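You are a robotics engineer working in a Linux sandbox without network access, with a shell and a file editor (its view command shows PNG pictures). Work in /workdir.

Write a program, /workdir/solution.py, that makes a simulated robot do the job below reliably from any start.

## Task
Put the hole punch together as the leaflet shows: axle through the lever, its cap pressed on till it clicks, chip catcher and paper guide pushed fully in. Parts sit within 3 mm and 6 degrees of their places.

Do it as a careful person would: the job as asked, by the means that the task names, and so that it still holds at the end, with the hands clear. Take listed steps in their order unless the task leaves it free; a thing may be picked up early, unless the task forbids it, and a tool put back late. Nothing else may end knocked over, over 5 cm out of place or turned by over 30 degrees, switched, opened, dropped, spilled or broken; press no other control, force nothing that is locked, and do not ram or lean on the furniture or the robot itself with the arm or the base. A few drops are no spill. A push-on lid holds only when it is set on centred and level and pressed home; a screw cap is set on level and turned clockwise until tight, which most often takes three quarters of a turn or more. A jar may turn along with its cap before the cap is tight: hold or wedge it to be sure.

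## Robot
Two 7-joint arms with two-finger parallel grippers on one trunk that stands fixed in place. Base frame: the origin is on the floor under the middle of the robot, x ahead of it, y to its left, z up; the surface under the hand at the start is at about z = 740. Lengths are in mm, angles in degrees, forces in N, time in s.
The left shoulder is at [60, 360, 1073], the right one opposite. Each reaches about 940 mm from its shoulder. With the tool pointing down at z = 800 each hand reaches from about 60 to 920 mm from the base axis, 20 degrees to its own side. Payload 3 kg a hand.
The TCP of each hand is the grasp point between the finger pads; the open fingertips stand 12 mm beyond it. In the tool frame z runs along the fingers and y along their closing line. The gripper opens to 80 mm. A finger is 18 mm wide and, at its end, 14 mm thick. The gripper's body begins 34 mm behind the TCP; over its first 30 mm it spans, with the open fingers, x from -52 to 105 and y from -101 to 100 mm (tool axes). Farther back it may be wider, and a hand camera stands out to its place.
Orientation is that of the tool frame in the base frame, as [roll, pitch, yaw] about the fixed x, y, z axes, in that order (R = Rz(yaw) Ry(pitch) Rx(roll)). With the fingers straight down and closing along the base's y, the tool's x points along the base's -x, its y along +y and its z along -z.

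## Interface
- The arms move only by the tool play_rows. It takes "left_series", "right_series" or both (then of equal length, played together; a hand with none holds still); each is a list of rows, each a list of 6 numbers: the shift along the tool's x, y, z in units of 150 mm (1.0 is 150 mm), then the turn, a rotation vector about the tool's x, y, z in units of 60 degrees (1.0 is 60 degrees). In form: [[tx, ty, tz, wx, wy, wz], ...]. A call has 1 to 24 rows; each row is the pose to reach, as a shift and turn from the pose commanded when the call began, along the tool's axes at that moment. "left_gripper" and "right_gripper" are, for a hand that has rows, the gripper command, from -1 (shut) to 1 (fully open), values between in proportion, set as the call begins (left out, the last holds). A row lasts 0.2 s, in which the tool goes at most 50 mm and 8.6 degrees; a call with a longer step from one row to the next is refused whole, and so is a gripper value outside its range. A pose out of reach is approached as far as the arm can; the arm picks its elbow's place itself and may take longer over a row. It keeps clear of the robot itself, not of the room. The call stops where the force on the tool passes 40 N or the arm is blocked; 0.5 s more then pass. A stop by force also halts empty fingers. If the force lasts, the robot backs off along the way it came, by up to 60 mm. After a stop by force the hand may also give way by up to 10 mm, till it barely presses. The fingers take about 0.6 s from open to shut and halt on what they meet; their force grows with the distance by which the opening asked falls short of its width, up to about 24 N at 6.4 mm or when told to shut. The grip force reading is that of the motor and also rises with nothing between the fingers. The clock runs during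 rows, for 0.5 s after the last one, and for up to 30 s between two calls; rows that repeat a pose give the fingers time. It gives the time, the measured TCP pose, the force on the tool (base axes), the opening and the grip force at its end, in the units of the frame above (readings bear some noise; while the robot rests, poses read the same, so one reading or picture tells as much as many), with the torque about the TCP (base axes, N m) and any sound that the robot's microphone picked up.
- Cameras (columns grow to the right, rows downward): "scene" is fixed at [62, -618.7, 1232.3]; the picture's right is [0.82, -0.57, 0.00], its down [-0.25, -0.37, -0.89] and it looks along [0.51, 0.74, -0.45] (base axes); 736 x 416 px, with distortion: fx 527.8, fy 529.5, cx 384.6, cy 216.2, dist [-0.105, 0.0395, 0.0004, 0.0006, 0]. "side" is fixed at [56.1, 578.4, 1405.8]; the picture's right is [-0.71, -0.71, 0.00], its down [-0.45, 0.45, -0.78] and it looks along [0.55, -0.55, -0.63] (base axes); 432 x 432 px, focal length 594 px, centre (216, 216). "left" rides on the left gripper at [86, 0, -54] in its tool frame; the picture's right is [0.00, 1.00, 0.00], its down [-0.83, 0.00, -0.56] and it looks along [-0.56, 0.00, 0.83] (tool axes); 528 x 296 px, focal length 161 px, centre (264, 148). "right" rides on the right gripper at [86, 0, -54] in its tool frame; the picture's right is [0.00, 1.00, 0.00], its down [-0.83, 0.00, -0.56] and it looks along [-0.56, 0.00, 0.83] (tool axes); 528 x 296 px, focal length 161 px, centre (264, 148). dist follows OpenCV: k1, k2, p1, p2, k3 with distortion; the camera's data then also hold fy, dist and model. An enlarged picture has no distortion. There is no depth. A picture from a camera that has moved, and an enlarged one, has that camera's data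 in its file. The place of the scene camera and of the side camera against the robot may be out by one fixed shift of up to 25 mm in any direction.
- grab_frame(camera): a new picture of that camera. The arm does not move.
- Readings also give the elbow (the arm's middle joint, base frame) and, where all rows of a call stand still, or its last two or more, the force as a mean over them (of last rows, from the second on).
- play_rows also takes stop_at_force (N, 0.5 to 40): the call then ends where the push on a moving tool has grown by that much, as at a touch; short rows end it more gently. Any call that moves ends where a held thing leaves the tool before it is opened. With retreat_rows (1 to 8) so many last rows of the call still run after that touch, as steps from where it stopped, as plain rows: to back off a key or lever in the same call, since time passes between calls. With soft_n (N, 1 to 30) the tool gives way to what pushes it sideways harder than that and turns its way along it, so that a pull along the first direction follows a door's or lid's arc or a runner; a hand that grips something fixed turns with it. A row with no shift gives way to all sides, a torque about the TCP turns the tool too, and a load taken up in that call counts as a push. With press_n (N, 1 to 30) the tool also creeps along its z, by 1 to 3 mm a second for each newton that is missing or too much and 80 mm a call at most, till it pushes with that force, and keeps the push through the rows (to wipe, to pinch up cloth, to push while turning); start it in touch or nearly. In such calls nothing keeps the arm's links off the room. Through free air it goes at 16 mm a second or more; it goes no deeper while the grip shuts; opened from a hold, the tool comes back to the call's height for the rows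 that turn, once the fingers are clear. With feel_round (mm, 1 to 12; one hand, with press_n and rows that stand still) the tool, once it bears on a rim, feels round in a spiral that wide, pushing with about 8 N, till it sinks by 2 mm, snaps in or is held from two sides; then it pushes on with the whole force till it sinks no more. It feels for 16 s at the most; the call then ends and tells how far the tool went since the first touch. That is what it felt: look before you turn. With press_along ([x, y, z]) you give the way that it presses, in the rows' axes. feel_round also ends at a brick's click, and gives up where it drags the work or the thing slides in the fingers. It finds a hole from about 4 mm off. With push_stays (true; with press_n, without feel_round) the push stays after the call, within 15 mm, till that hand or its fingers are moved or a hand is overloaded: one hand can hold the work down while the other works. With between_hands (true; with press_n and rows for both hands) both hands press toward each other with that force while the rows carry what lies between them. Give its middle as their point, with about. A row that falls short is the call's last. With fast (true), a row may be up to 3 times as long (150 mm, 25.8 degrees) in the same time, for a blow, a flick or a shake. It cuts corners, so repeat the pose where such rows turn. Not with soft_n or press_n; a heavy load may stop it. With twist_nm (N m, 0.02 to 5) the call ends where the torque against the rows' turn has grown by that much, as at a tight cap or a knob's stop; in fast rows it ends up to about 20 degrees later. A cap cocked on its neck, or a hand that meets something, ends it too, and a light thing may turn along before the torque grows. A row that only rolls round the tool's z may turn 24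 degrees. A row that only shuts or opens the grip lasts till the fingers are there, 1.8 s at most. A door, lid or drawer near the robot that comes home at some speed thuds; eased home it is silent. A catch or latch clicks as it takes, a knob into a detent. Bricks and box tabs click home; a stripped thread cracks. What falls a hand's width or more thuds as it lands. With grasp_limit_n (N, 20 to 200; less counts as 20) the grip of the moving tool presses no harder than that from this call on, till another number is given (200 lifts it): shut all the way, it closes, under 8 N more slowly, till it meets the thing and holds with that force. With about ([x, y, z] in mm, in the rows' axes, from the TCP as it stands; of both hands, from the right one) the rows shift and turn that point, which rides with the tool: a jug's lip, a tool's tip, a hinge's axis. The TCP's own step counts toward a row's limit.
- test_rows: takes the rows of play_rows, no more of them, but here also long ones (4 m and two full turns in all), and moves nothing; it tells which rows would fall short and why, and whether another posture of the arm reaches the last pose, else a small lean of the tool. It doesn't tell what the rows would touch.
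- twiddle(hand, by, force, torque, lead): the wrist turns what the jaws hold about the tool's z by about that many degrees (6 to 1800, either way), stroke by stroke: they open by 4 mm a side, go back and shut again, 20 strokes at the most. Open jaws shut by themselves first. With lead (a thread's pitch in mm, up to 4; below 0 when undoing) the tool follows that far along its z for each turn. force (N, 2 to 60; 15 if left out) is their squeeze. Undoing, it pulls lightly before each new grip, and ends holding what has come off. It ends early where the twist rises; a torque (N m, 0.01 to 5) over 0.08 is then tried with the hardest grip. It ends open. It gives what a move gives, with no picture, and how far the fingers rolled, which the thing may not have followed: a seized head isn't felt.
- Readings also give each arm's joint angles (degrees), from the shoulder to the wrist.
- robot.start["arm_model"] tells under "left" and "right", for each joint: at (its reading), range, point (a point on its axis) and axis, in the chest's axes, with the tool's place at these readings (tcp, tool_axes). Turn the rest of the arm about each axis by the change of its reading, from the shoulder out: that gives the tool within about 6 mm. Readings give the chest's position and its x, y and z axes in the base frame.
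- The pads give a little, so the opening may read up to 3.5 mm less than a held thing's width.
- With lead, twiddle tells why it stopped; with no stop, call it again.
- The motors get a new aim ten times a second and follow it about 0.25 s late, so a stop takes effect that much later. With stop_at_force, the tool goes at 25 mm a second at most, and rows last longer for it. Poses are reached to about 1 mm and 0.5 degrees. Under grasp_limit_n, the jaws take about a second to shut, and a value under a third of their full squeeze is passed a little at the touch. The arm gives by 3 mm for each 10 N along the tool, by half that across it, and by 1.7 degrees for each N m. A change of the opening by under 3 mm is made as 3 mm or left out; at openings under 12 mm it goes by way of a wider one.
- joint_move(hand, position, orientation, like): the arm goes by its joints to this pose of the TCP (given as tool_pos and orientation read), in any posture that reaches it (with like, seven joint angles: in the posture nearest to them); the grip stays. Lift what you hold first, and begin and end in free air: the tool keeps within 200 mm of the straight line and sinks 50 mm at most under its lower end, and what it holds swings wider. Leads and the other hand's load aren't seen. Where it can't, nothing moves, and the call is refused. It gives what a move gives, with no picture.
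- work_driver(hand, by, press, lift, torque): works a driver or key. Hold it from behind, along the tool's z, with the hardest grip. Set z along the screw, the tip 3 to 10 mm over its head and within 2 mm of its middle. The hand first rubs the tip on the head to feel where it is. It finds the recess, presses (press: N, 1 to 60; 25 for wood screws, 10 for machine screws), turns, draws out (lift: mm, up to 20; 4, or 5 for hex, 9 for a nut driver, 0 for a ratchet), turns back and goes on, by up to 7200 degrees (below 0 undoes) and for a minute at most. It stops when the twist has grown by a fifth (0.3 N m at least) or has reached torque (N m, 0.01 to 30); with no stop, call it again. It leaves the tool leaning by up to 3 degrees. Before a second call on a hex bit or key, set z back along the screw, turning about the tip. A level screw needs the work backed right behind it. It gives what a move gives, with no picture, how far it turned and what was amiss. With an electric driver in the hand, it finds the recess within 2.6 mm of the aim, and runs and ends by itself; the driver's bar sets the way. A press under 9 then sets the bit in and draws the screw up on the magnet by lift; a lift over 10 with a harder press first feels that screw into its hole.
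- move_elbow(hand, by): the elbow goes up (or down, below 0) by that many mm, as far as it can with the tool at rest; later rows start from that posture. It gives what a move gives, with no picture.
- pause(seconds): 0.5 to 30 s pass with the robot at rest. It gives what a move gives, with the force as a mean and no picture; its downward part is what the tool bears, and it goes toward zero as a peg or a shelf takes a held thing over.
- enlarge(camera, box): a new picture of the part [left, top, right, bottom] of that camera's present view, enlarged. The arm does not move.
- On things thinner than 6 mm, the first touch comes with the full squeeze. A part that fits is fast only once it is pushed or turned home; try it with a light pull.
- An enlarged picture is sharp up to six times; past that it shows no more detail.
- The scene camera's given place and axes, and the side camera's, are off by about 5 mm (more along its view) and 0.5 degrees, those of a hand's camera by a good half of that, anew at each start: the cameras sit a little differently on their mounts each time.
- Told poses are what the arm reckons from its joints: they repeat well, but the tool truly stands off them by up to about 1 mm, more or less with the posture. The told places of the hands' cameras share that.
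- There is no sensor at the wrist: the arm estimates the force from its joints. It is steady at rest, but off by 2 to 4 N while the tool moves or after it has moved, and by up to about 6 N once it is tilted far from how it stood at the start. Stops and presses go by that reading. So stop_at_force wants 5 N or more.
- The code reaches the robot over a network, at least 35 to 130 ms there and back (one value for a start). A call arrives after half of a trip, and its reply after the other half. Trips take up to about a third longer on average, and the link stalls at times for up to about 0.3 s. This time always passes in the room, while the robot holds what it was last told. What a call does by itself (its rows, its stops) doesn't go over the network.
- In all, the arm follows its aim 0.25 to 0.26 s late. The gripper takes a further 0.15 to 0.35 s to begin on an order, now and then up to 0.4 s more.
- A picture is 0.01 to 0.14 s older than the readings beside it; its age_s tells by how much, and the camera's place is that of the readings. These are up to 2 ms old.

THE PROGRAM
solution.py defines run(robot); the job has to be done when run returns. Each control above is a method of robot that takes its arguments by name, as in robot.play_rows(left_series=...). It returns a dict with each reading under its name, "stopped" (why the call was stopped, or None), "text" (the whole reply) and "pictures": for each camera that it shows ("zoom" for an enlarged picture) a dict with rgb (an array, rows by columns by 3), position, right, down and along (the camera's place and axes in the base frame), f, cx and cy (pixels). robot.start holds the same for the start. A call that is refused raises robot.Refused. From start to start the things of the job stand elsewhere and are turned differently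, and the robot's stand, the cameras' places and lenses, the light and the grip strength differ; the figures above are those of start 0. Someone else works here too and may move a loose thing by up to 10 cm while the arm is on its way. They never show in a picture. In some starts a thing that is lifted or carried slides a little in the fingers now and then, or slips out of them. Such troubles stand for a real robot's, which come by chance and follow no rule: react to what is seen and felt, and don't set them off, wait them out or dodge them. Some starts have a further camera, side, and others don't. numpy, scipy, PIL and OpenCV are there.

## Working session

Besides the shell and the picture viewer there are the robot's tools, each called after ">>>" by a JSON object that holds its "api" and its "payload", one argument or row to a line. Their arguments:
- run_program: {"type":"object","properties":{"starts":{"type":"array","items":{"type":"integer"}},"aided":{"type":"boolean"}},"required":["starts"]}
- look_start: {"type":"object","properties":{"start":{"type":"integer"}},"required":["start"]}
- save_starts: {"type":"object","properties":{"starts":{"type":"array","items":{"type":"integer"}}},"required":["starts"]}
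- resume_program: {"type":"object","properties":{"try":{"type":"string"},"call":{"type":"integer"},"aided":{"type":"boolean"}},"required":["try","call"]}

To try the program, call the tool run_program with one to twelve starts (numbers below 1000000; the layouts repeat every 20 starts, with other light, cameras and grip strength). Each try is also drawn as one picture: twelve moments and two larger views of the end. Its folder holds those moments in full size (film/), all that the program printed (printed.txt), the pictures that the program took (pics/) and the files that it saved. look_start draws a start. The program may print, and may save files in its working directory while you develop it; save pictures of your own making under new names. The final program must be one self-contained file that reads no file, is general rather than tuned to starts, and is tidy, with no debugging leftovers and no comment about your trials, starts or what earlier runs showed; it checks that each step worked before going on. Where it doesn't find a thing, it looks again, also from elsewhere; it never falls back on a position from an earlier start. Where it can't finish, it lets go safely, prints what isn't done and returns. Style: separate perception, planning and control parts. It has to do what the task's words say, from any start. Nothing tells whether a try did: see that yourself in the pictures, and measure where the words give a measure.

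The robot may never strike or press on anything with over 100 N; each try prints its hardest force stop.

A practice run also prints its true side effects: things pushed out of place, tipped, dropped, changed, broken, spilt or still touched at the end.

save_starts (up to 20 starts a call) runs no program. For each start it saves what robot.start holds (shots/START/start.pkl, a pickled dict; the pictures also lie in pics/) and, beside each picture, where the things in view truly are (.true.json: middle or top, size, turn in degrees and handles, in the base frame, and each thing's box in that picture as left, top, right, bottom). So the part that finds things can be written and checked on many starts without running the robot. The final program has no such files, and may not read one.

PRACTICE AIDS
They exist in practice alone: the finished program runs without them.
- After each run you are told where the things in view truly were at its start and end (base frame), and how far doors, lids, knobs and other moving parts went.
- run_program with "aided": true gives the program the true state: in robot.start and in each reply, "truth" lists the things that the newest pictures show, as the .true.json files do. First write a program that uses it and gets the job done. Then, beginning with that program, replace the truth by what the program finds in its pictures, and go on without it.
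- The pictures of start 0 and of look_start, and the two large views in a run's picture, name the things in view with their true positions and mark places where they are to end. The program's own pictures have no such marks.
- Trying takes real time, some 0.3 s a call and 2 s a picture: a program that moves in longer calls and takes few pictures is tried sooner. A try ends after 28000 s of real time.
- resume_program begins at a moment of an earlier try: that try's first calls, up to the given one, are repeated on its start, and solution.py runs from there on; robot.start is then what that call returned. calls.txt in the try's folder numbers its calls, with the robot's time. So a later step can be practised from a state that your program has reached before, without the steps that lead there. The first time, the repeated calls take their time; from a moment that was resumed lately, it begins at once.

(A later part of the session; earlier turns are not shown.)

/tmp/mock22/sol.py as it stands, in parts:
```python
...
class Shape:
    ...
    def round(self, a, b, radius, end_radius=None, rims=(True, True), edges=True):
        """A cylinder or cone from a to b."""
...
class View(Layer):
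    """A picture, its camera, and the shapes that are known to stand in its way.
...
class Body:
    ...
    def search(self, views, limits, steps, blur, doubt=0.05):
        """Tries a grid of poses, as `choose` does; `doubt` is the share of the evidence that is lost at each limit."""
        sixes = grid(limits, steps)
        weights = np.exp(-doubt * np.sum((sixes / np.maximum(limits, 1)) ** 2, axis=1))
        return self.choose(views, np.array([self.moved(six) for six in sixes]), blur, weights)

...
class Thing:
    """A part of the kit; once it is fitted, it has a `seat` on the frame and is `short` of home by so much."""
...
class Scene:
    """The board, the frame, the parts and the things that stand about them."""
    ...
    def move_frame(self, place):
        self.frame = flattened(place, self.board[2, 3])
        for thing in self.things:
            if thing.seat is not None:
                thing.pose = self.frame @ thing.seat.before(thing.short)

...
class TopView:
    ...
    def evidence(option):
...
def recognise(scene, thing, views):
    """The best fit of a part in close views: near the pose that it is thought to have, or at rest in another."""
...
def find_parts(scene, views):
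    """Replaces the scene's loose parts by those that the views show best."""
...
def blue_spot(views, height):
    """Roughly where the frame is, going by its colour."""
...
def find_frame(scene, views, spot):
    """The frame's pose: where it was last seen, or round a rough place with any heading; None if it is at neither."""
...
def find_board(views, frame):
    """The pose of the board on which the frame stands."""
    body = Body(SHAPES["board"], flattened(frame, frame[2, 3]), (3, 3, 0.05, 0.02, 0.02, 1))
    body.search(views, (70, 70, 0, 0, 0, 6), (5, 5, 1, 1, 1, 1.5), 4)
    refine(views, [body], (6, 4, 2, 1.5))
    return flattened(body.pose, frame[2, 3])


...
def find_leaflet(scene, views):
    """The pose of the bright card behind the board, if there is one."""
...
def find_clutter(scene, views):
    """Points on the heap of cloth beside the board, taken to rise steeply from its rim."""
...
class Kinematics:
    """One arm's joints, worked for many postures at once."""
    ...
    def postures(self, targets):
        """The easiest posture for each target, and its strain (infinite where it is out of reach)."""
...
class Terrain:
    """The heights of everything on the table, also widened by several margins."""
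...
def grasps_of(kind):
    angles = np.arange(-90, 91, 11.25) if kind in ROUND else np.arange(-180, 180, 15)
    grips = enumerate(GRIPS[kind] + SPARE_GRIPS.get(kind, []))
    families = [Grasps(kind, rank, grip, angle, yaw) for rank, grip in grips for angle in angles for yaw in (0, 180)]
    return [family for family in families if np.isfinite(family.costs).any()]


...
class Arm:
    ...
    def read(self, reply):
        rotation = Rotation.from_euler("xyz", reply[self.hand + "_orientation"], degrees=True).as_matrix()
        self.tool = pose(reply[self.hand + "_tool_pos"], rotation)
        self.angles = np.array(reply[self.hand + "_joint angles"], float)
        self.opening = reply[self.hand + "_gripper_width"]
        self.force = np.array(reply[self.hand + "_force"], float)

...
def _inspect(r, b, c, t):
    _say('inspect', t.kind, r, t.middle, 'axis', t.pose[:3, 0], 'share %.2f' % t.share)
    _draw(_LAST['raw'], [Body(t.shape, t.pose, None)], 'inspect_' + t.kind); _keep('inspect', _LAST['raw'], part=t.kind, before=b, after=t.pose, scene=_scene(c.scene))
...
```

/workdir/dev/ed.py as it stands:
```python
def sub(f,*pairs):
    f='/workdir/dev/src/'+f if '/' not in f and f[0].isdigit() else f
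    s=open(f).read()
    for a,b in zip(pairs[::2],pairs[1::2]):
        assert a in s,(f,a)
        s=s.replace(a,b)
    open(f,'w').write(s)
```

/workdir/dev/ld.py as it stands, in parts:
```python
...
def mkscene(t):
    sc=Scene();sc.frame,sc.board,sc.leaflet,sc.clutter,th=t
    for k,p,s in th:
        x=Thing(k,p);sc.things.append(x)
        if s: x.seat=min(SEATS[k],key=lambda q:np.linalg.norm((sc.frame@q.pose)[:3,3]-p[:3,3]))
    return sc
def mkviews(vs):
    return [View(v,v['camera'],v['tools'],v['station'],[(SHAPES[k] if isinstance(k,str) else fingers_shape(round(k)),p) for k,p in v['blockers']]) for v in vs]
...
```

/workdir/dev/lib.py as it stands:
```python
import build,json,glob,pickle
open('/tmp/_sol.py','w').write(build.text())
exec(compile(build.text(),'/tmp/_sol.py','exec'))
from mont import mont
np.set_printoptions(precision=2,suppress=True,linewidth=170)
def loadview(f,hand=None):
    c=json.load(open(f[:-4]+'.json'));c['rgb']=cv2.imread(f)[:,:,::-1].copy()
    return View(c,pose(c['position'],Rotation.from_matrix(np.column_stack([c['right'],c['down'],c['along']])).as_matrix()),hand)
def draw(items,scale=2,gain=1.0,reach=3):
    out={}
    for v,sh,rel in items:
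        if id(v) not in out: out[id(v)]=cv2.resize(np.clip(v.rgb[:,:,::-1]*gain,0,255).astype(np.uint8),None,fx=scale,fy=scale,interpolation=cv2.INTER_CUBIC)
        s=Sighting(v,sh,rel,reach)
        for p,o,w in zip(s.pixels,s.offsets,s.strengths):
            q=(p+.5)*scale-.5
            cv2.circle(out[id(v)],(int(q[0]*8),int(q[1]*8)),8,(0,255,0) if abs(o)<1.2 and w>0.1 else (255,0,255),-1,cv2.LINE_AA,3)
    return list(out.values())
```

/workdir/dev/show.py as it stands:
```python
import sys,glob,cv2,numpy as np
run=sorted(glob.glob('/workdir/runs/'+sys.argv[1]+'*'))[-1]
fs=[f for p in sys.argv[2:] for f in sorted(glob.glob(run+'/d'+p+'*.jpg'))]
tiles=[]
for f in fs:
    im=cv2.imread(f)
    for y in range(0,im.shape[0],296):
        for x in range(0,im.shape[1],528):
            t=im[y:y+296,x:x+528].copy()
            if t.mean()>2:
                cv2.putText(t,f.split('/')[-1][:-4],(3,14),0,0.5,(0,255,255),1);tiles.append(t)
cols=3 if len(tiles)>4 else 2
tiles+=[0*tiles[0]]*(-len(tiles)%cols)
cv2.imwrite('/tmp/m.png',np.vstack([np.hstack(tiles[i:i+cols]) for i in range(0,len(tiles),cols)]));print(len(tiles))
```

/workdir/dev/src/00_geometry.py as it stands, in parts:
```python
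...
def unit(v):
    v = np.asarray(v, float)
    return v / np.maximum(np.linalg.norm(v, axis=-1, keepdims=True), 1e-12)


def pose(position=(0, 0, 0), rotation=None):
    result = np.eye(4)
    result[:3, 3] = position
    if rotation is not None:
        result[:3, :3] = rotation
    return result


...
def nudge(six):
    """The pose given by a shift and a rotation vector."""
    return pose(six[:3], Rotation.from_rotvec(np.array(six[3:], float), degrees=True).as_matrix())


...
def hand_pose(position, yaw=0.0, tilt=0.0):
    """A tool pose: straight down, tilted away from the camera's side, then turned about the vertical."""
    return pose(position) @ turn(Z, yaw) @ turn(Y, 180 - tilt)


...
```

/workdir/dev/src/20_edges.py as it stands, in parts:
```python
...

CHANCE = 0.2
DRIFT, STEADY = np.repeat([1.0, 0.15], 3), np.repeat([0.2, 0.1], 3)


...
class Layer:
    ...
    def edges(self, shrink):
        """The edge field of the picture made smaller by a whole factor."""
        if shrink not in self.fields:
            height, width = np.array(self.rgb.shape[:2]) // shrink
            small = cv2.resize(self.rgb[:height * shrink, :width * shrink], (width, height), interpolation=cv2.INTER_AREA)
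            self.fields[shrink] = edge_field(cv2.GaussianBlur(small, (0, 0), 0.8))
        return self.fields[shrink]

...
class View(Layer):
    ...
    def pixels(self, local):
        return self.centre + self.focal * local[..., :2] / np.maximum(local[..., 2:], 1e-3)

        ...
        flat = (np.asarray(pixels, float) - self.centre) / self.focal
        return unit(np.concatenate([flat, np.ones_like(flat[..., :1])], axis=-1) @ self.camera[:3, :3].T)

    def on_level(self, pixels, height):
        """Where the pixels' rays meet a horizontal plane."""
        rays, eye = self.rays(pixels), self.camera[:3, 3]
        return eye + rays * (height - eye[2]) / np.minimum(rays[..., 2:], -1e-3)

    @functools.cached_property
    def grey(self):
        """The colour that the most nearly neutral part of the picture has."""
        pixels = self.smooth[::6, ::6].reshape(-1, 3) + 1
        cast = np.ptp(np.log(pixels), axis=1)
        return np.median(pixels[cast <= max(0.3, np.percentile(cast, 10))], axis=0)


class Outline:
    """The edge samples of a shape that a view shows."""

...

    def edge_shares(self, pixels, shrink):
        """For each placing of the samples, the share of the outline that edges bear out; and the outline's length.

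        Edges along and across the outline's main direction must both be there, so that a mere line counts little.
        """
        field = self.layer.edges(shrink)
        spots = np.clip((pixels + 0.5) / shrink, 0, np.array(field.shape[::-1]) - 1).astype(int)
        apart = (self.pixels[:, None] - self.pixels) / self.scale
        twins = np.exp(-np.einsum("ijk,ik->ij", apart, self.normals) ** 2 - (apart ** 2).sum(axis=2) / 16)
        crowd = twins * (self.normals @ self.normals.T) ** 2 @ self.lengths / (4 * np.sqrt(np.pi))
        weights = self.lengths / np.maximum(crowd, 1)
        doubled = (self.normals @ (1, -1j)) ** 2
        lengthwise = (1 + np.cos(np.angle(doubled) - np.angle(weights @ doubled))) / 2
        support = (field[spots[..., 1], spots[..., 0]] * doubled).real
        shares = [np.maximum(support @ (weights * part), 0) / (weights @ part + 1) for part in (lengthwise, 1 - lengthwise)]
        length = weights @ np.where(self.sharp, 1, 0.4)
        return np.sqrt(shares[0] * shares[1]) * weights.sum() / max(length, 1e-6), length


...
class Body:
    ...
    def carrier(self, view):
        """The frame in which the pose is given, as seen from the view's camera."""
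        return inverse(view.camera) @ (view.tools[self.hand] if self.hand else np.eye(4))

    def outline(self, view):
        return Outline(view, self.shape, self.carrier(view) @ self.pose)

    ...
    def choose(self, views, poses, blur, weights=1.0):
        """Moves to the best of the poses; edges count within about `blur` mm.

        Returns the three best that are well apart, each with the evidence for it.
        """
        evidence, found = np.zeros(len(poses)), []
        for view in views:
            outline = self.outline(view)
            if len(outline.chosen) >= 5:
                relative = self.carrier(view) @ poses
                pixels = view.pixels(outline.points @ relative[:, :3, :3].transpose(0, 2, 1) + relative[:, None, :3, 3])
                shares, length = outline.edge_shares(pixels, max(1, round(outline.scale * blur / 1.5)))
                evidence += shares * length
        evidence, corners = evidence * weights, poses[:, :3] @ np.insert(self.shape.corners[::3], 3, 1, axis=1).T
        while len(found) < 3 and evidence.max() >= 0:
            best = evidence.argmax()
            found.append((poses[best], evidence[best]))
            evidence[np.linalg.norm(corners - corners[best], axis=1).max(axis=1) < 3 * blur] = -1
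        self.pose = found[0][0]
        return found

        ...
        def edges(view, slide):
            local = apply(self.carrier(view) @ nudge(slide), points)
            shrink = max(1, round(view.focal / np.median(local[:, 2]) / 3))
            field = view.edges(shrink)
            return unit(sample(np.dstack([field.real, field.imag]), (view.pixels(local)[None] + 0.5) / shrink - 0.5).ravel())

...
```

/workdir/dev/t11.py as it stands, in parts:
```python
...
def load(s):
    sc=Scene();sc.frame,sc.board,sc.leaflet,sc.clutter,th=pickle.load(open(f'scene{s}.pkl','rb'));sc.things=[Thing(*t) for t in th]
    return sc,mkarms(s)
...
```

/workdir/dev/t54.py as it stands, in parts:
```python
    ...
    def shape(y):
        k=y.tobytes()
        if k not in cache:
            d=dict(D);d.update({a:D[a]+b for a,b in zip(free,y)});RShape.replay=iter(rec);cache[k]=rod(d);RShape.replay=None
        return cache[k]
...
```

```bash
cd /workdir/dev; grep -l "hardest press" ../runs/0[23]*/trace.txt; awk -F'[[|]' '$2+0>=222 && $2+0<=268' ../runs/032_start175/trace.txt | sed 's/  */ /g; s/\[ /[/g; s/ \]/]/g' | cut -c1-230 | grep -v "share\|'by': 300\|measure"; W=170 ./tf 032_start175 326 460 | grep -v "hardest\|measure" | head; python3 show.py 032_start175 263; ls ../runs/032_start175/film; ls ../runs/032_start175/pics | grep -v zoom | head
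```

```text
../runs/032_start175/trace.txt
[222|643] face left [650 97 934] lean2@-152 yaw20 q[36 27 -14 103 10 53 38] d[-13 7 -4] gap 403
[225|652] face left [690 232 855] lean28@-160 yaw-160 q[-4 48 17 79 1 79 -151] d[12 -9 5] gap 587
[227|656] face left [630 184 856] lean17@61 yaw-120 q[21 26 -1 118 -28 36 -77] d[4 -3 2] gap 429
[228|660] plan pin left 5.0 [642 236 764] lean15@-69 yaw-69 -> [639 173 819] lean68@18 yaw-162 g[45.1 0. 7.] short 0
[235|669] reach left [-0.54 0.46 -0.37 0.3 -0.2 -0.01] F [1.7 -0.2 0.]
[236|671] shut left 15.0 23.6
[241|683] angles [78.8 60.2 -43.8 125.6 61.4 -32.2 -164.] [-2.8 -23.5 -4.8 137. -9.8 79.1 -29.] gap 313
[241|683] elbow left [96. 80. -71. 136. -4. -20. -86.] q[79 60 -44 126 61 -32 -164] d[-44 184 -139] gap 313
[243|690] face right [687 103 1031] lean34@120 yaw-60 q[22 50 13 53 25 78 84] d[3 -2 1] gap 59
[246|698] face right [720 45 990] lean28@120 yaw120 q[7 56 35 55 0 75 -91] d[23 -19 7] gap 79
[247|699] slid False
[255|708] slid False
[261|715] reach left [0.89 -0.36 0.53 0. 0.14 -0.23] F [0.2 -1.6 -0.6]
[263|717] slid False
[266|721] reach left [0.46 0.55 -0.12 -0.08 0.12 -0.19] F [0.2 -2.2 -0.5]
[267|723] call left {'stop_at_force': 8} stopped: stopped in row 7 ( [] [638.5 172.1 834.4] F [-0.1 -3. -2.2] Fo [0.2 1.5 0.5] w 15.0
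[267|723] reach left [15.45 0.31 -6. 0.04 -0.08 -0.08] F [-0.1 -3. -2.2]
[267|723] NOT IN
[268|725] text ['hardest press of base, trunk or arm so far: 43 N']
[329|823] call left {'stop_at_force': 6} stopped: None [] [558.8 15.5 764.2] F [0. 0.9 1.1] Fo [0. 2.5 -0.3] w 15.0
[334|833] straighten left q[150 25 -160 136 -1 79 -38] d[-162 7 -7] gap 446
[353|882] survey [630.91 134.42 748.04 0. 0. -0.09] lever[643 379 759] 0.55 catcher[431 3 758] 0.40 guide[453 336 760] 0.41 axle[706 -42 767] 0.37 pin[540 14 755] 0.52 ca
[358|908] examine spring short 0.0 share 0.45 [0. 0. 0. 0. 0. 0.]
[363|921] examine spring short 0.0 share 0.45 [0. 0. 0. 0. 0. 0.]
[368|936] examine pin short 0.0 share 0.51 [0. 0. 0. 0. 0. 0.]
[375|952] inspect pin True [540.83 16.26 753.92] axis [0.99 -0.01 0.13] share 0.48
[375|953] plan pin right 2.1 [561 16 764] lean15@180 yaw180 -> [639 177 819] lean68@-18 yaw162 g[45.1 0. 7.] short 0
[383|966] shut right 15.0 23.2
[424|1061] examine pin short 0.0 share 0.48 [0. 0. 0. 0. 0. 0.]
2
00_0s.png
01_68s.png
02_111s.png
03_146s.png
04_246s.png
05_343s.png
06_480s.png
07_676s.png
08_935s.png
09_1094s.png
10_1279s.png
11_1442s.png
000_left.json
000_left.png
000_right.json
000_right.png
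000_scene.json
000_scene.png
000_side.json
000_side.png
022_left.json
022_left.png
```

View /workdir/runs/032_start175/film.png

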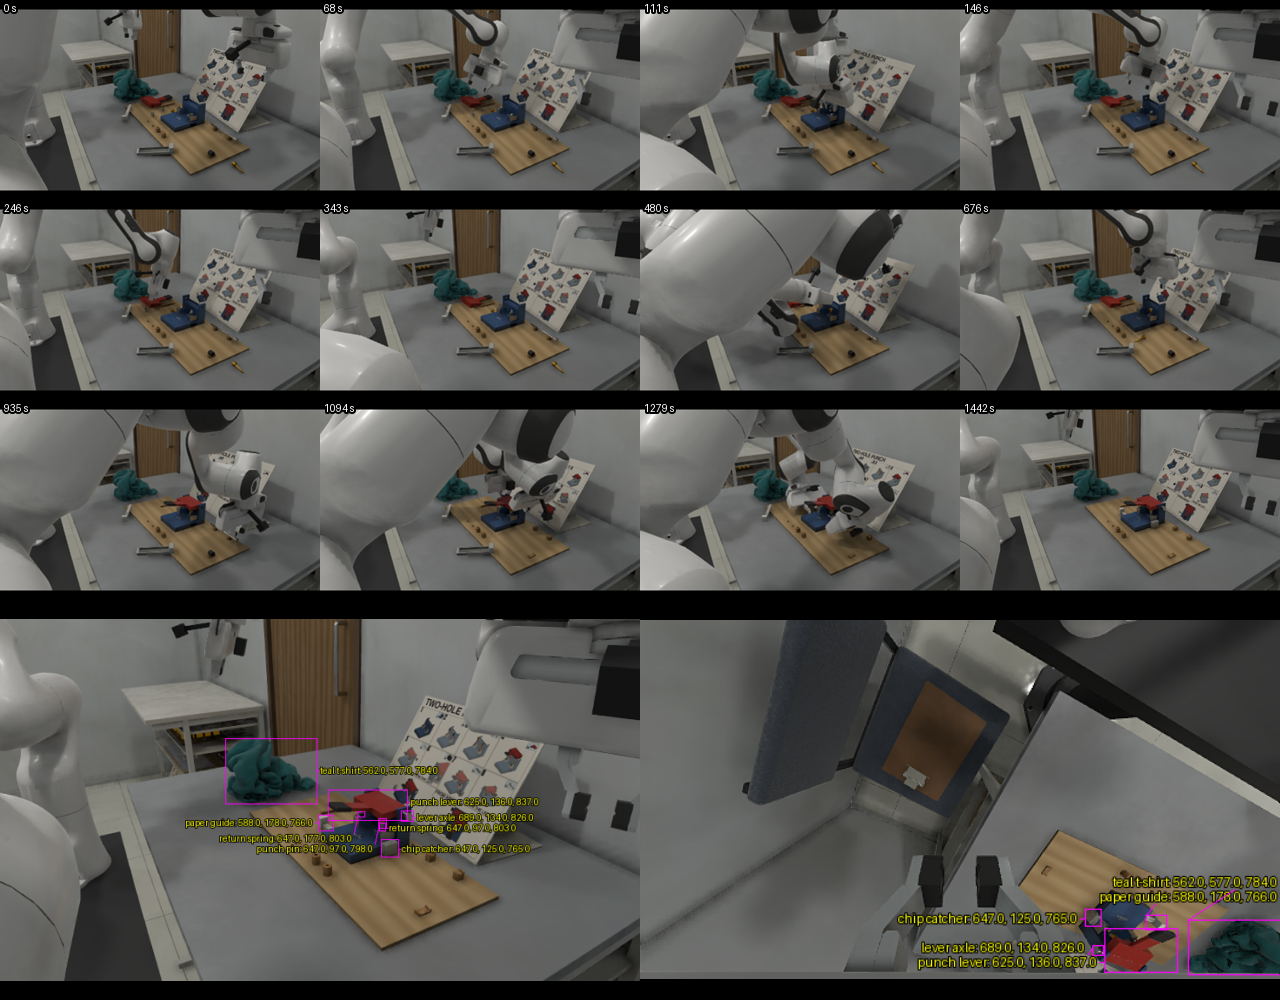

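```bash
cd /workdir/dev; grep -n "def lean_and_yaw" -A10 src/00_geometry.py; grep -n "def hand_pose" -A6 src/00_geometry.py; cat > t55.py <<'EOF'
# predicted postures of planned grasps against flips seen afterwards
from ld import *
import re,glob,pickle
st=pickle.load(open('../shots/22/start.pkl','rb')) if glob.glob('../shots/22/start.pkl') else None
K={h:Kinematics(st,h) for h in('left','right')}
def mk(m):
    p=np.array(m[0].split(),float);l,az,yaw=map(float,m[1:]);az=np.radians(az)
    z=np.array([np.sin(np.radians(l))*np.cos(az),np.sin(np.radians(l))*np.sin(az),-np.cos(np.radians(l))])
    v=unit(np.cross(-Z,z))*l if l else np.zeros(3)
    return pose(p)@nudge(np.r_[0,0,0,v])@hand_pose((0,0,0),yaw)
rows=[]
for f in sorted(glob.glob('../runs/02[3-6]*/trace.txt')+glob.glob('../runs/03[2-9]*/trace.txt')):
    L=open(f).read().split('\n')
    for i,l in enumerate(L):
        if '] plan ' not in l or 'None' in l: continue
        hand=l.split()[3];ms=re.findall(r'\[([-\d ]+)\] lean(\d+)@(-?\d+) yaw(-?\d+)',l)
        T=np.array([mk(m) for m in ms]);q,s=K[hand].postures(T)
        flips=[]
        for l2 in L[i+1:]:
            if '] plan ' in l2 or '] examine' in l2 or '] inspect' in l2 or 'survey' in l2: break
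            m=re.search(r'(elbow|MISS) '+hand+r'.*q\[([-\d ]+)\] d\[([-\d ]+)\]',l2)
            if m: flips.append((m[1],np.array(m[2].split(),int)[[2,4,5]].tolist(),np.array(m[3].split(),int).tolist()))
        bad=[x for x in flips if x[1][2]<8 or abs(x[2][1])>70]
        rows.append((q[:,5].min(),np.abs(q[:,4]).max(),f[8:20],l.split()[0],l.split()[2],l.split()[4],q[:,[3,4,5]].round().astype(int).tolist(),bad[:1]))
print(len(rows))
for r in sorted(rows,key=lambda r:r[0]):
    if r[0]<26 or r[1]>85 or r[-1]: print(*r[2:])
EOF
export OMP_NUM_THREADS=1 OPENBLAS_NUM_THREADS=1; python3 t55.py
```

```text
95:def lean_and_yaw(tool):
96-    """Splits a tool's rotation into a lean from straight down (a rotation vector) and a turn about the vertical."""
97-    lean = unit(np.cross(-Z, tool[:3, 2])) * angle_between(-Z, tool[:3, 2])
98-    forward = -nudge(np.r_[0, 0, 0, -lean])[:3, :3] @ tool[:3, 0]
99-    return lean, np.degrees(np.arctan2(forward[1], forward[0]))
100-
101-
102-def between(start, end, step=40.0, degrees=7.5):
103-    """Poses along the straight way from start (left out) to end."""
104-    six = as_six(inverse(start) @ end)
105-    count = max(1, int(np.ceil(max(np.linalg.norm(six[:3]) / step, np.linalg.norm(six[3:]) / degrees))))
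90:def hand_pose(position, yaw=0.0, tilt=0.0):
91-    """A tool pose: straight down, tilted away from the camera's side, then turned about the vertical."""
92-    return pose(position) @ turn(Z, yaw) @ turn(Y, 180 - tilt)
93-
94-
95-def lean_and_yaw(tool):
96-    """Splits a tool's rotation into a lean from straight down (a rotation vector) and a turn about the vertical."""Traceback (most recent call last):
  File "/workdir/dev/t55.py", line 5, in <module>
    K={h:Kinematics(st,h) for h in('left','right')}
         ~~~~~~~~~~^^^^^^
  File "/tmp/_sol.py", line 1348, in __init__
    model = start["arm_model"][hand]
            ~~~~~^^^^^^^^^^^^^
TypeError: 'NoneType' object is not subscriptable
```

```bash
cd /workdir/dev; ls ../shots | tr '\n' ' '; sed -i "s#^st=.*#st=pickle.load(open(sorted(glob.glob('../shots/*/start.pkl'))[0],'rb'))#" t55.py; export OMP_NUM_THREADS=1 OPENBLAS_NUM_THREADS=1; python3 t55.py
```

```text
0 1 10 11 12 13 14 15 16 17 18 19 2 3 4 5 6 7 8 9 313
032_start160 [550|1558] guide 4.2 [[154, 74, -10], [121, 0, 25]] []
032_start160 [468|1313] catcher 4.4 [[163, -29, -7], [102, 0, 34]] []
024_start126 [205|620] spring 3.8 [[118, 34, -3], [58, -67, 51]] []
024_start126 [306|886] spring 3.9 [[119, 30, -2], [58, -68, 52]] []
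026_start152 [568|1708] guide 2.6 [[155, -24, -1], [111, -1, 30]] []
032_start164 [591|1856] guide 2.4 [[152, -25, 1], [105, 0, 33]] []
026_start153 [529|1605] catcher 2.5 [[147, 21, 3], [69, 0, 50]] []
025_start128 [161|511] spring 3.6 [[127, 38, 4], [83, -82, 53]] []
032_start168 [481|1414] catcher 2.4 [[152, -20, 4], [96, -1, 37]] []
032_start162 [497|1574] catcher 3.3 [[141, -101, 6], [102, 0, 35]] []
032_start176 [476|1304] catcher 3.7 [[140, 100, 6], [89, 0, 41]] [('elbow', [38, 81, -3], [27, -8, 4])]
025_start128 [563|1401] catcher 2.1 [[151, -22, 6], [95, -1, 38]] []
032_start162 [577|1868] guide 2.7 [[155, 10, 6], [121, 0, 26]] []
026_start151 [523|1558] axle 2.8 [[113, -27, 8], [95, -1, 44]] []
026_start152 [45|301] spring 3.3 [[124, -53, 9], [87, -85, 53]] []
024_start123 [45|149] spring 3.3 [[116, -52, 9], [81, -87, 40]] []
025_start123 [45|147] spring 3.2 [[116, -51, 10], [81, -87, 40]] []
023_start116 [461|1157] catcher 1.9 [[145, 23, 12], [89, 0, 41]] []
032_start170 [466|1250] catcher 1.8 [[141, -26, 13], [80, 1, 45]] []
024_start126 [427|1170] pin 2.7 [[118, -32, 13], [100, -87, 55]] []
026_start153 [95|440] spring 2.7 [[111, -49, 13], [72, -77, 42]] []
025_start154 [221|538] pin 2.6 [[123, -39, 14], [71, -74, 55]] []
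024_start123 [157|415] pin 2.7 [[99, -52, 15], [69, -66, 58]] []
026_start145 [667|1972] guide 1.2 [[138, -15, 15], [122, 0, 25]] []
026_start153 [139|642] spring 2.8 [[111, -46, 15], [72, -78, 43]] []
026_start147 [96|464] spring 3.0 [[112, -48, 15], [97, -99, 46]] []
025_start123 [155|413] pin 2.7 [[99, -48, 16], [69, -66, 58]] []
026_start146 [153|799] spring 4.0 [[104, -38, 16], [58, -67, 52]] []
026_start147 [624|1809] guide 1.1 [[135, -13, 17], [112, 1, 30]] []
025_start123 [607|1563] guide 0.9 [[132, 3, 17], [96, 2, 37]] []
032_start170 [140|440] pin 2.3 [[101, -14, 17], [69, -66, 58]] []
026_start151 [252|947] pin 2.5 [[67, -16, 98], [110, -46, 18]] []
032_start175 [228|660] pin 5.0 [[119, 25, 18], [124, -125, 52]] [('elbow', [-44, 61, -32], [-44, 184, -139])]
026_start153 [253|967] pin 2.6 [[103, -49, 18], [53, -59, 63]] []
026_start151 [740|2120] guide 0.9 [[116, 6, 42], [121, 21, 19]] []
032_start161 [574|1684] guide 2.0 [[135, 28, 19], [121, 5, 24]] []
032_start166 [1046|3466] guide 1.2 [[131, -1, 19], [118, -2, 27]] []
025_start128 [720|1881] guide 0.9 [[108, -8, 47], [126, 26, 20]] []
023_start116 [521|1356] catcher 1.4 [[129, 8, 20], [89, 0, 41]] []
032_start168 [584|1843] guide 0.9 [[108, -8, 47], [126, 26, 20]] []
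025_start154 [626|1555] guide 0.9 [[133, 6, 32], [129, 28, 20]] []
023_start120 [218|564] pin 2.1 [[69, -25, 95], [107, -45, 20]] []
032_start160 [216|596] pin 2.1 [[70, -25, 94], [107, -45, 20]] []
026_start147 [515|1532] catcher 1.4 [[129, -4, 20], [89, 0, 41]] []
026_start149 [219|788] pin 2.4 [[97, 35, 69], [107, -45, 20]] []
023_start122 [572|1469] guide 2.6 [[148, 139, 20], [121, 55, 25]] [('elbow', [59, 19, -33], [63, -114, 89])]
023_start122 [456|1139] catcher 2.3 [[144, 109, 21], [105, 46, 28]] []
026_start149 [554|1706] guide 0.8 [[129, -3, 38], [123, 23, 21]] []
023_start120 [198|512] pin 1.3 [[110, 27, 22], [140, -32, 32]] []
032_start160 [196|553] pin 1.2 [[110, 27, 22], [140, -32, 32]] []
026_start152 [399|1251] cap 3.8 [[59, 43, 22], [96, 56, 38]] []
032_start166 [964|3182] catcher 1.4 [[122, -4, 22], [62, -1, 54]] []
025_start154 [605|1491] guide 1.9 [[134, -30, 23], [133, -24, 32]] []
032_start166 [683|2411] pin 1.7 [[88, -52, 23], [104, -45, 39]] []
026_start158 [660|2108] guide 0.8 [[126, 6, 35], [113, 19, 23]] []
026_start147 [44|309] spring 2.3 [[100, -43, 23], [83, -85, 47]] []
032_start175 [90|344] spring 0.8 [[124, 0, 23], [113, 0, 34]] []
025_start128 [320|857] lever 0.7 [[125, -21, 24], [97, 6, 59]] []
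024_start121 [601|1637] guide 0.8 [[123, 15, 25], [115, 21, 24]] []
026_start145 [702|2039] guide 0.9 [[120, 2, 24], [122, 0, 25]] []
026_start158 [638|2061] guide 1.2 [[54, -5, 57], [120, -7, 24]] []
032_start174 [142|460] pin 1.2 [[121, -4, 24]] []
024_start134 [169|501] pin 1.2 [[121, -4, 25]] []
024_start121 [579|1467] guide 10.4 [[129, -141, 25], [114, -46, 48]] []
025_start123 [414|988] cap 0.6 [[109, -2, 31], [118, -2, 25]] []
032_start170 [398|925] cap 0.6 [[108, -2, 31], [118, -2, 25]] []
024_start123 [422|1008] cap 0.6 [[109, -2, 31], [118, -2, 25]] []
025_start123 [435|1032] cap 0.9 [[117, -1, 25], [54, 0, 63]] []
024_start123 [443|1060] cap 0.9 [[117, -1, 25], [55, 0, 62]] []
026_start158 [548|1802] catcher 1.6 [[140, 64, 25], [98, 42, 35]] []
023_start119 [505|1197] catcher 1.9 [[141, -105, 25], [78, 36, 41]] []
032_start161 [595|1860] guide 0.7 [[95, -8, 54], [113, 20, 25]] []
032_start170 [419|974] cap 0.9 [[117, -1, 25], [53, 0, 63]] []
032_start168 [289|792] lever 0.5 [[120, -2, 26], [110, -2, 38]] []
026_start149 [464|1410] catcher 1.5 [[126, -40, 51], [106, 47, 26]] []
023_start116 [556|1448] catcher 1.3 [[116, 8, 26], [89, 0, 41]] []
025_start128 [210|632] pin 1.8 [[72, 20, 70], [100, -43, 26]] []
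032_start168 [563|1706] guide 1.9 [[128, 24, 26], [120, 35, 28]] []
026_start152 [448|1374] catcher 2.0 [[155, 93, 26], [112, 48, 32]] []
026_start145 [226|780] pin 2.8 [[100, -32, 27], [114, -103, 39]] []
025_start128 [261|733] pin 3.8 [[112, -11, 30], [118, -111, 38]] []
032_start175 [704|1987] guide 1.6 [[150, -91, 34], [124, 54, 31]] []
026_start147 [226|817] pin 2.6 [[107, 26, 44], [97, -87, 35]] []
026_start158 [258|1134] pin 2.9 [[93, 15, 37], [101, -103, 48]] []
032_start170 [198|533] pin 3.4 [[86, 9, 53], [93, -102, 40]] []
032_start175 [172|558] pin 2.2 [[66, 8, 41], [109, -89, 60]] []
026_start147 [167|656] pin 2.8 [[89, 6, 50], [84, -86, 48]] []
```

```bash
cd /workdir/dev; cat t10.py | head -30; cat ld.py; cat mock.py | head -60
```

```text
from lib import *
import time,sys,os
S=pickle.load(open('survey.pkl','rb'))
NM={'return spring':'spring','punch pin':'pin','punch lever':'lever','lever axle':'axle','axle cap':'cap','chip catcher':'catcher','paper guide':'guide'}
for s in map(int,sys.argv[1:]):
    d=S[s];sc=Scene();F=d['F'];t0=time.time()
    W=[View(d[h][2],d[h][1]) for h in('left','right')];V=[View(d[h][0],d[h][1],station=h) for h in('left','right')]
    spot=blue_spot(W,748);fr=find_frame(V,spot);t1=time.time();sc.board=find_board(V,fr);sc.move_frame(fr)
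    print(s,'spot',spot-F,'frame',as_six(shifted(fr,-F)),'board',as_six(shifted(sc.board,-F)),'%.1f %.1f'%(t1-t0,time.time()-t1))
    sc.leaflet=find_leaflet(sc,W);sc.clutter=find_clutter(sc,W);t0=time.time()
    find_parts(sc,V)
    print('  ',' | '.join('%s %.0f %.2f e%.0f'%(t.kind,t.evidence,t.share,min([np.linalg.norm(t.middle-q['centre']) for q in d['truth'] if NM.get(q['name'])==t.kind]+[999])) for t in sc.things),'%.0fs'%(time.time()-t0))
    pickle.dump((sc.frame,sc.board,sc.leaflet,sc.clutter,[(t.kind,t.pose) for t in sc.things]),open(f'/workdir/dev/scene{s}.pkl','wb'))
from lib import *
def mkscene(t):
    sc=Scene();sc.frame,sc.board,sc.leaflet,sc.clutter,th=t
    for k,p,s in th:
        x=Thing(k,p);sc.things.append(x)
        if s: x.seat=min(SEATS[k],key=lambda q:np.linalg.norm((sc.frame@q.pose)[:3,3]-p[:3,3]))
    return sc
def mkviews(vs):
    return [View(v,v['camera'],v['tools'],v['station'],[(SHAPES[k] if isinstance(k,str) else fingers_shape(round(k)),p) for k,p in v['blockers']]) for v in vs]
def rl(run,name):
    f=sorted(glob.glob('/workdir/runs/'+run+'*/'+name+'*.pkl'))[-1];return pickle.load(open(f,'rb'))
def show(views,bodies,name='/tmp/m.png',cols=3):
    ims=[]
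    for v in views:
        im=np.clip(v.rgb[:,:,::-1]*min(2.0,120/v.rgb.mean()),0,255).astype(np.uint8).copy()
        for b in bodies:
            s=Sighting(v,b.shape,b.carrier(v)@b.pose,0.3)
            for p,o,w in zip(s.pixels,s.offsets,s.strengths):
                cv2.circle(im,(int(p[0]*8),int(p[1]*8)),7,(0,255,0) if abs(o)<1.3 and w>0.1 else (255,0,255),-1,cv2.LINE_AA,3)
        ims.append(cv2.resize(im,(528,296))[::-1,::-1])
    return ims
def sheet(ims,cols=3,name='/tmp/m.png'):
    ims=list(ims)+[0*ims[0]]*(-len(ims)%cols)
    cv2.imwrite(name,np.vstack([np.hstack(ims[i:i+cols]) for i in range(0,len(ims),cols)]))
def pic(run,n):
    f=glob.glob('/workdir/runs/%s*/pics/%03d_*.png'%(run,n))[0];c=json.load(open(f[:-4]+'.json'));c['rgb']=cv2.imread(f)[:,:,::-1].copy();return c
def told(c): return pose(c['position'],Rotation.from_matrix(np.column_stack([c['right'],c['down'],c['along']])).as_matrix())
# dry run of control flow with an ideal robot and no perception: python3 mock.py SCENE [failat..]
import sys,os,build,pickle
D='/tmp/mock'+sys.argv[1];os.makedirs(D,exist_ok=True)
S=int(sys.argv[1]);FAIL=list(map(int,sys.argv[2:]))
SC=pickle.load(open(f'scene{S}.pkl','rb'));ST=pickle.load(open(f'../shots/{S%20}/start.pkl','rb'))
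src=build.text(['dbg.py']);os.chdir(D);open(D+'/sol.py','w').write(src);exec(compile(src,D+'/sol.py','exec'))
_draw=lambda *a:None;_keep=lambda *a,**k:None
class R:
    class Refused(Exception): pass
    def __init__(s):
        s.start=ST;s.st=dict(ST);s.k={h:Kinematics(ST,h) for h in('left','right')};s.n=0
    def T(s,h): return pose(s.st[h+'_tool_pos'],Rotation.from_euler('xyz',s.st[h+'_orientation'],degrees=True).as_matrix())
    def set(s,h,T):
        a,ok=s.k[h].solve(T[None],np.array(s.st[h+'_joint angles']),12)
        s.st[h+'_joint angles']=a[0];s.st[h+'_tool_pos']=T[:3,3];s.st[h+'_orientation']=Rotation.from_matrix(T[:3,:3]).as_euler('xyz',degrees=True)
    def play_rows(s,**k):
        s.n+=1
        for h in('left','right'):
            if h+'_series' in k:
                T=s.T(h);rows=np.array(k[h+'_series'])*np.repeat([150,60],3);P=[T]+[T@nudge(r) for r in rows]
                for a,b in zip(P,P[1:]):
                    d,g=gap(a,b)
                    if d>50 or g>8.6: raise s.Refused('step %.1f %.1f'%(d,g))
                for p in P[1::3]+P[-1:]: s.set(h,p)
                if h+'_gripper' in k: s.st[h+'_gripper_width']=(k[h+'_gripper']+1)*40 or W[0]
        return dict(s.st,stopped='mock' if s.n in FAIL else None,text='')
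    def move_elbow(s,**k): return dict(s.st,stopped=None,text='')
    def joint_move(s,hand,like,**k): s.st[hand+'_joint angles']=like;return dict(s.st,stopped=None,text='')
    def enlarge(s,camera,box):
        z=528/(box[2]-box[0]);return dict(pictures=dict(zoom=dict(rgb=np.random.randint(90,110,(296,528,3)),f=161*z,cx=(264-box[0])*z,cy=(148-box[1])*z)))
W=[0]
def survey(c):
    sc=c.scene
    if sc.board is None:
        sc.frame,sc.board,sc.leaflet,sc.clutter,th=SC;sc.things=[Thing(*t) for t in th];sc.first_frame=sc.frame
        for a in c.arms: c.follow(a,between(a.tool,hand_pose(sc.board[:3,3]+(-20,a.side*170,380),0,-21)))
Cell.survey=survey
def recognise(scene,thing,views): thing.share=.5;_LAST.update(raw=views);return thing
Body.search=lambda b,*a:[(b.pose,1)]
Body.choose=lambda b,v,p,bl,w:setattr(b,'pose',p[np.argmax(w)])
Body.support=lambda *a:(50,100)
right_way_round=lambda v,p,e:p
Body.has_slid=lambda *a:False
def refine(v,*a): _LAST.update(raw=v,views=None);return v
_pick=Assembly.pick
def pick(c,t,p):
    W[0]=p.width-1;_pick(c,t,p);W[0]=0
Assembly.pick=pick
run(R())
print(''.join(l[:170].rstrip()+'\n' for l in open('trace.txt') if not any(k in l for k in('face','inspect','measure','shut','examine','  call','left_','right_','chest'))))
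```

```bash
cd /workdir/dev; cat > t56.py <<'EOF'
# peak memory by phase
from ld import *
import tracemalloc,time,resource
tracemalloc.start()
def ph(n,f):
    tracemalloc.reset_peak();t=time.time();r=f();c,p=tracemalloc.get_traced_memory();print('%-12s now %4d peak %4d MB rss %d  %.0fs'%(n,c/1e6,p/1e6,resource.getrusage(0).ru_maxrss/1e3,time.time()-t),flush=True);return r
S=ph('load',lambda:pickle.load(open('survey.pkl','rb'))[22]);d=S;sc=Scene()
W=ph('wide',lambda:[View(d[h][2],d[h][1]) for h in('left','right')]);V=ph('mosaic',lambda:[View(d[h][0],d[h][1],station=h) for h in('left','right')])
spot=ph('spot',lambda:blue_spot(W,748));fr=ph('frame',lambda:find_frame(sc,V,spot));sc.board=ph('board',lambda:find_board(V,fr));sc.move_frame(fr)
sc.leaflet=ph('leaflet',lambda:find_leaflet(sc,W));sc.clutter=ph('clutter',lambda:find_clutter(sc,W));ph('parts',lambda:find_parts(sc,V))
del V,W
te=ph('terrain',lambda:Terrain(sc))
for k in('spring','lever','catcher'):
    ph('grasps '+k,lambda:grasps_of(k))
for f in sorted(glob.glob('../runs/032_start160/v*_inspect.pkl')):
    d=pickle.load(open(f,'rb'));vs=mkviews(d['views']);ph('recog '+d['part'],lambda:recognise(mkscene(d['scene']),Thing(d['part'],d['before']),vs))
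EOF
export OMP_NUM_THREADS=1 OPENBLAS_NUM_THREADS=1; python3 t56.py
```

```text
load         now   10 peak  106 MB rss 186  0s
wide         now   18 peak   23 MB rss 186  0s
mosaic       now   56 peak   82 MB rss 186  0s
spot         now   56 peak   64 MB rss 186  0sTraceback (most recent call last):
  File "/workdir/dev/t56.py", line 9, in <module>
    spot=ph('spot',lambda:blue_spot(W,748));fr=ph('frame',lambda:find_frame(sc,V,spot));sc.board=ph('board',lambda:find_board(V,fr));sc.move_frame(fr)
                                               ~~^^^^^^^^^^^^^^^^^^^^^^^^^^^^^^^^^^^^^^
  File "/workdir/dev/t56.py", line 6, in ph
    tracemalloc.reset_peak();t=time.time();r=f();c,p=tracemalloc.get_traced_memory();print('%-12s now %4d peak %4d MB rss %d  %.0fs'%(n,c/1e6,p/1e6,resource.getrusage(0).ru_maxrss/1e3,time.time()-t),flush=True);return r
                                             ~^^
  File "/workdir/dev/t56.py", line 9, in <lambda>
    spot=ph('spot',lambda:blue_spot(W,748));fr=ph('frame',lambda:find_frame(sc,V,spot));sc.board=ph('board',lambda:find_board(V,fr));sc.move_frame(fr)
                                                                 ~~~~~~~~~~^^^^^^^^^^^
  File "/tmp/_sol.py", line 1287, in find_frame
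    fits.append(closer(best.pose, 0))
                ~~~~~~^^^^^^^^^^^^^^
  File "/tmp/_sol.py", line 1279, in closer
    view.blockers = view.blockers + [(thing.shape, place @ thing.seat.pose) for thing in scene.things if thing.seat]
                    ~~~~~~~~~~~~~~^~~~~~~~~~~~~~~~~~~~~~~~~~~~~~~~~~~~~~~~~~~~~~~~~~~~~~~~~~~~~~~~~~~~~~~~~~~~~~~~~~
TypeError: can only concatenate tuple (not "list") to tuple
```

```bash
cd /workdir/dev; sed -i 's/station=h) for/station=h,blockers=[]) for/' t56.py; export OMP_NUM_THREADS=1 OPENBLAS_NUM_THREADS=1; python3 t56.py
```

```text
load         now   10 peak  106 MB rss 186  0s
wide         now   18 peak   23 MB rss 186  0s
mosaic       now   56 peak   82 MB rss 186  0s
spot         now   56 peak   64 MB rss 186  0s
frame        now   91 peak  189 MB rss 292  8s
board        now   91 peak  218 MB rss 315  1s
leaflet      now   92 peak  173 MB rss 315  2s
clutter      now   92 peak   98 MB rss 315  0s
parts        now  196 peak  293 MB rss 407  48s
terrain      now   45 peak   68 MB rss 407  0s
grasps spring now   46 peak   49 MB rss 407  0s
grasps lever now   46 peak  224 MB rss 407  5s
grasps catcher now   47 peak   93 MB rss 407  2s
recog spring now   63 peak   81 MB rss 407  2s
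recog spring now   63 peak   81 MB rss 407  2s
recog pin    now   68 peak   82 MB rss 407  2s
recog pin    now   68 peak   82 MB rss 407  2s
recog pin    now   68 peak   82 MB rss 407  2s
recog lever  now   63 peak  306 MB rss 437  6s
recog axle   now   70 peak  158 MB rss 437  2s
recog cap    now   61 peak   71 MB rss 437  2s
recog catcher now   62 peak  440 MB rss 603  7s
recog guide  now   61 peak  278 MB rss 603  5s
```

```bash
cd /workdir/dev; python3 - <<'EOF'
from ed import sub
sub('20_edges.py','''    def edge_shares(self, pixels, shrink):
''','''    @functools.cached_property
    def weights(self):
        """How much each sample counts; samples that crowd on one line of the picture share its length."""
        apart = (self.pixels[:, None] - self.pixels) / self.scale
        twins = np.exp(-np.einsum("ijk,ik->ij", apart, self.normals) ** 2 - (apart ** 2).sum(axis=2) / 16)
        crowd = twins * (self.normals @ self.normals.T) ** 2 @ self.lengths / (4 * np.sqrt(np.pi))
        return self.lengths / np.maximum(crowd, 1)

    def edge_shares(self, pixels, shrink):
''','''        field = self.layer.edges(shrink)
        spots = np.clip((pixels + 0.5) / shrink, 0, np.array(field.shape[::-1]) - 1).astype(int)
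        apart = (self.pixels[:, None] - self.pixels) / self.scale
        twins = np.exp(-np.einsum("ijk,ik->ij", apart, self.normals) ** 2 - (apart ** 2).sum(axis=2) / 16)
        crowd = twins * (self.normals @ self.normals.T) ** 2 @ self.lengths / (4 * np.sqrt(np.pi))
        weights = self.lengths / np.maximum(crowd, 1)
''','''        field, weights = self.layer.edges(shrink), self.weights
        spots = np.clip((pixels + 0.5) / shrink, 0, np.array(field.shape[::-1]) - 1).astype(int)
''','''            if len(outline.chosen) >= 5:
                relative = self.carrier(view) @ poses
''','''            for first in range(0, len(poses), BATCH) if len(outline.chosen) >= 5 else ():
                relative = self.carrier(view) @ poses[first:first + BATCH]
''','''                evidence += shares * length
''','''                evidence[first:first + BATCH] += shares * length
''','CHANCE = 0.2\n','CHANCE = 0.2\nBATCH = 200\n')
EOF
grep -n "def distance" -A8 src/10_shapes.py; export OMP_NUM_THREADS=1 OPENBLAS_NUM_THREADS=1; python3 t56.py
```

```text
103:    def distance(self, points):
104-        """A lower bound of each point's distance from the shape, below zero inside it."""
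105-        return (self.planes[..., :3] @ points.T + self.planes[..., 3:]).max(axis=1).min(axis=0)
106-
107-    def heights(self, points, inset):
108-        """The height of the upright solids that each point lies over by more than the inset."""
109-        tops = np.array([max(near[:, 2].max(), far[:, 2].max()) for near, far in self.rings])
110-        walls = np.abs(self.planes[..., 2:3]) < 0.1
111-        over = np.where(walls, self.planes[..., :2] @ points[:, :2].T + self.planes[..., 3:], -np.inf).max(axis=1) < -inset
load         now   10 peak  106 MB rss 185  0s
wide         now   18 peak   23 MB rss 185  0s
mosaic       now   56 peak   82 MB rss 185  0s
spot         now   56 peak   64 MB rss 185  0s
frame        now   91 peak  189 MB rss 290  7s
board        now   91 peak  135 MB rss 290  1s
leaflet      now   92 peak  173 MB rss 290  2s
clutter      now   92 peak   98 MB rss 290  0s
parts        now  196 peak  293 MB rss 408  47s
terrain      now   45 peak   68 MB rss 408  0s
grasps spring now   46 peak   49 MB rss 408  0s
grasps lever now   46 peak  224 MB rss 408  5s
grasps catcher now   47 peak   93 MB rss 408  2s
recog spring now   63 peak   74 MB rss 408  2s
recog spring now   63 peak   75 MB rss 408  2s
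recog pin    now   68 peak   82 MB rss 408  2s
recog pin    now   68 peak   82 MB rss 408  2s
recog pin    now   68 peak   82 MB rss 408  2s
recog lever  now   63 peak  128 MB rss 408  5s
recog axle   now   70 peak   96 MB rss 408  2s
recog cap    now   61 peak   71 MB rss 408  2s
recog catcher now   62 peak   90 MB rss 408  6s
recog guide  now   61 peak   82 MB rss 408  5s
```

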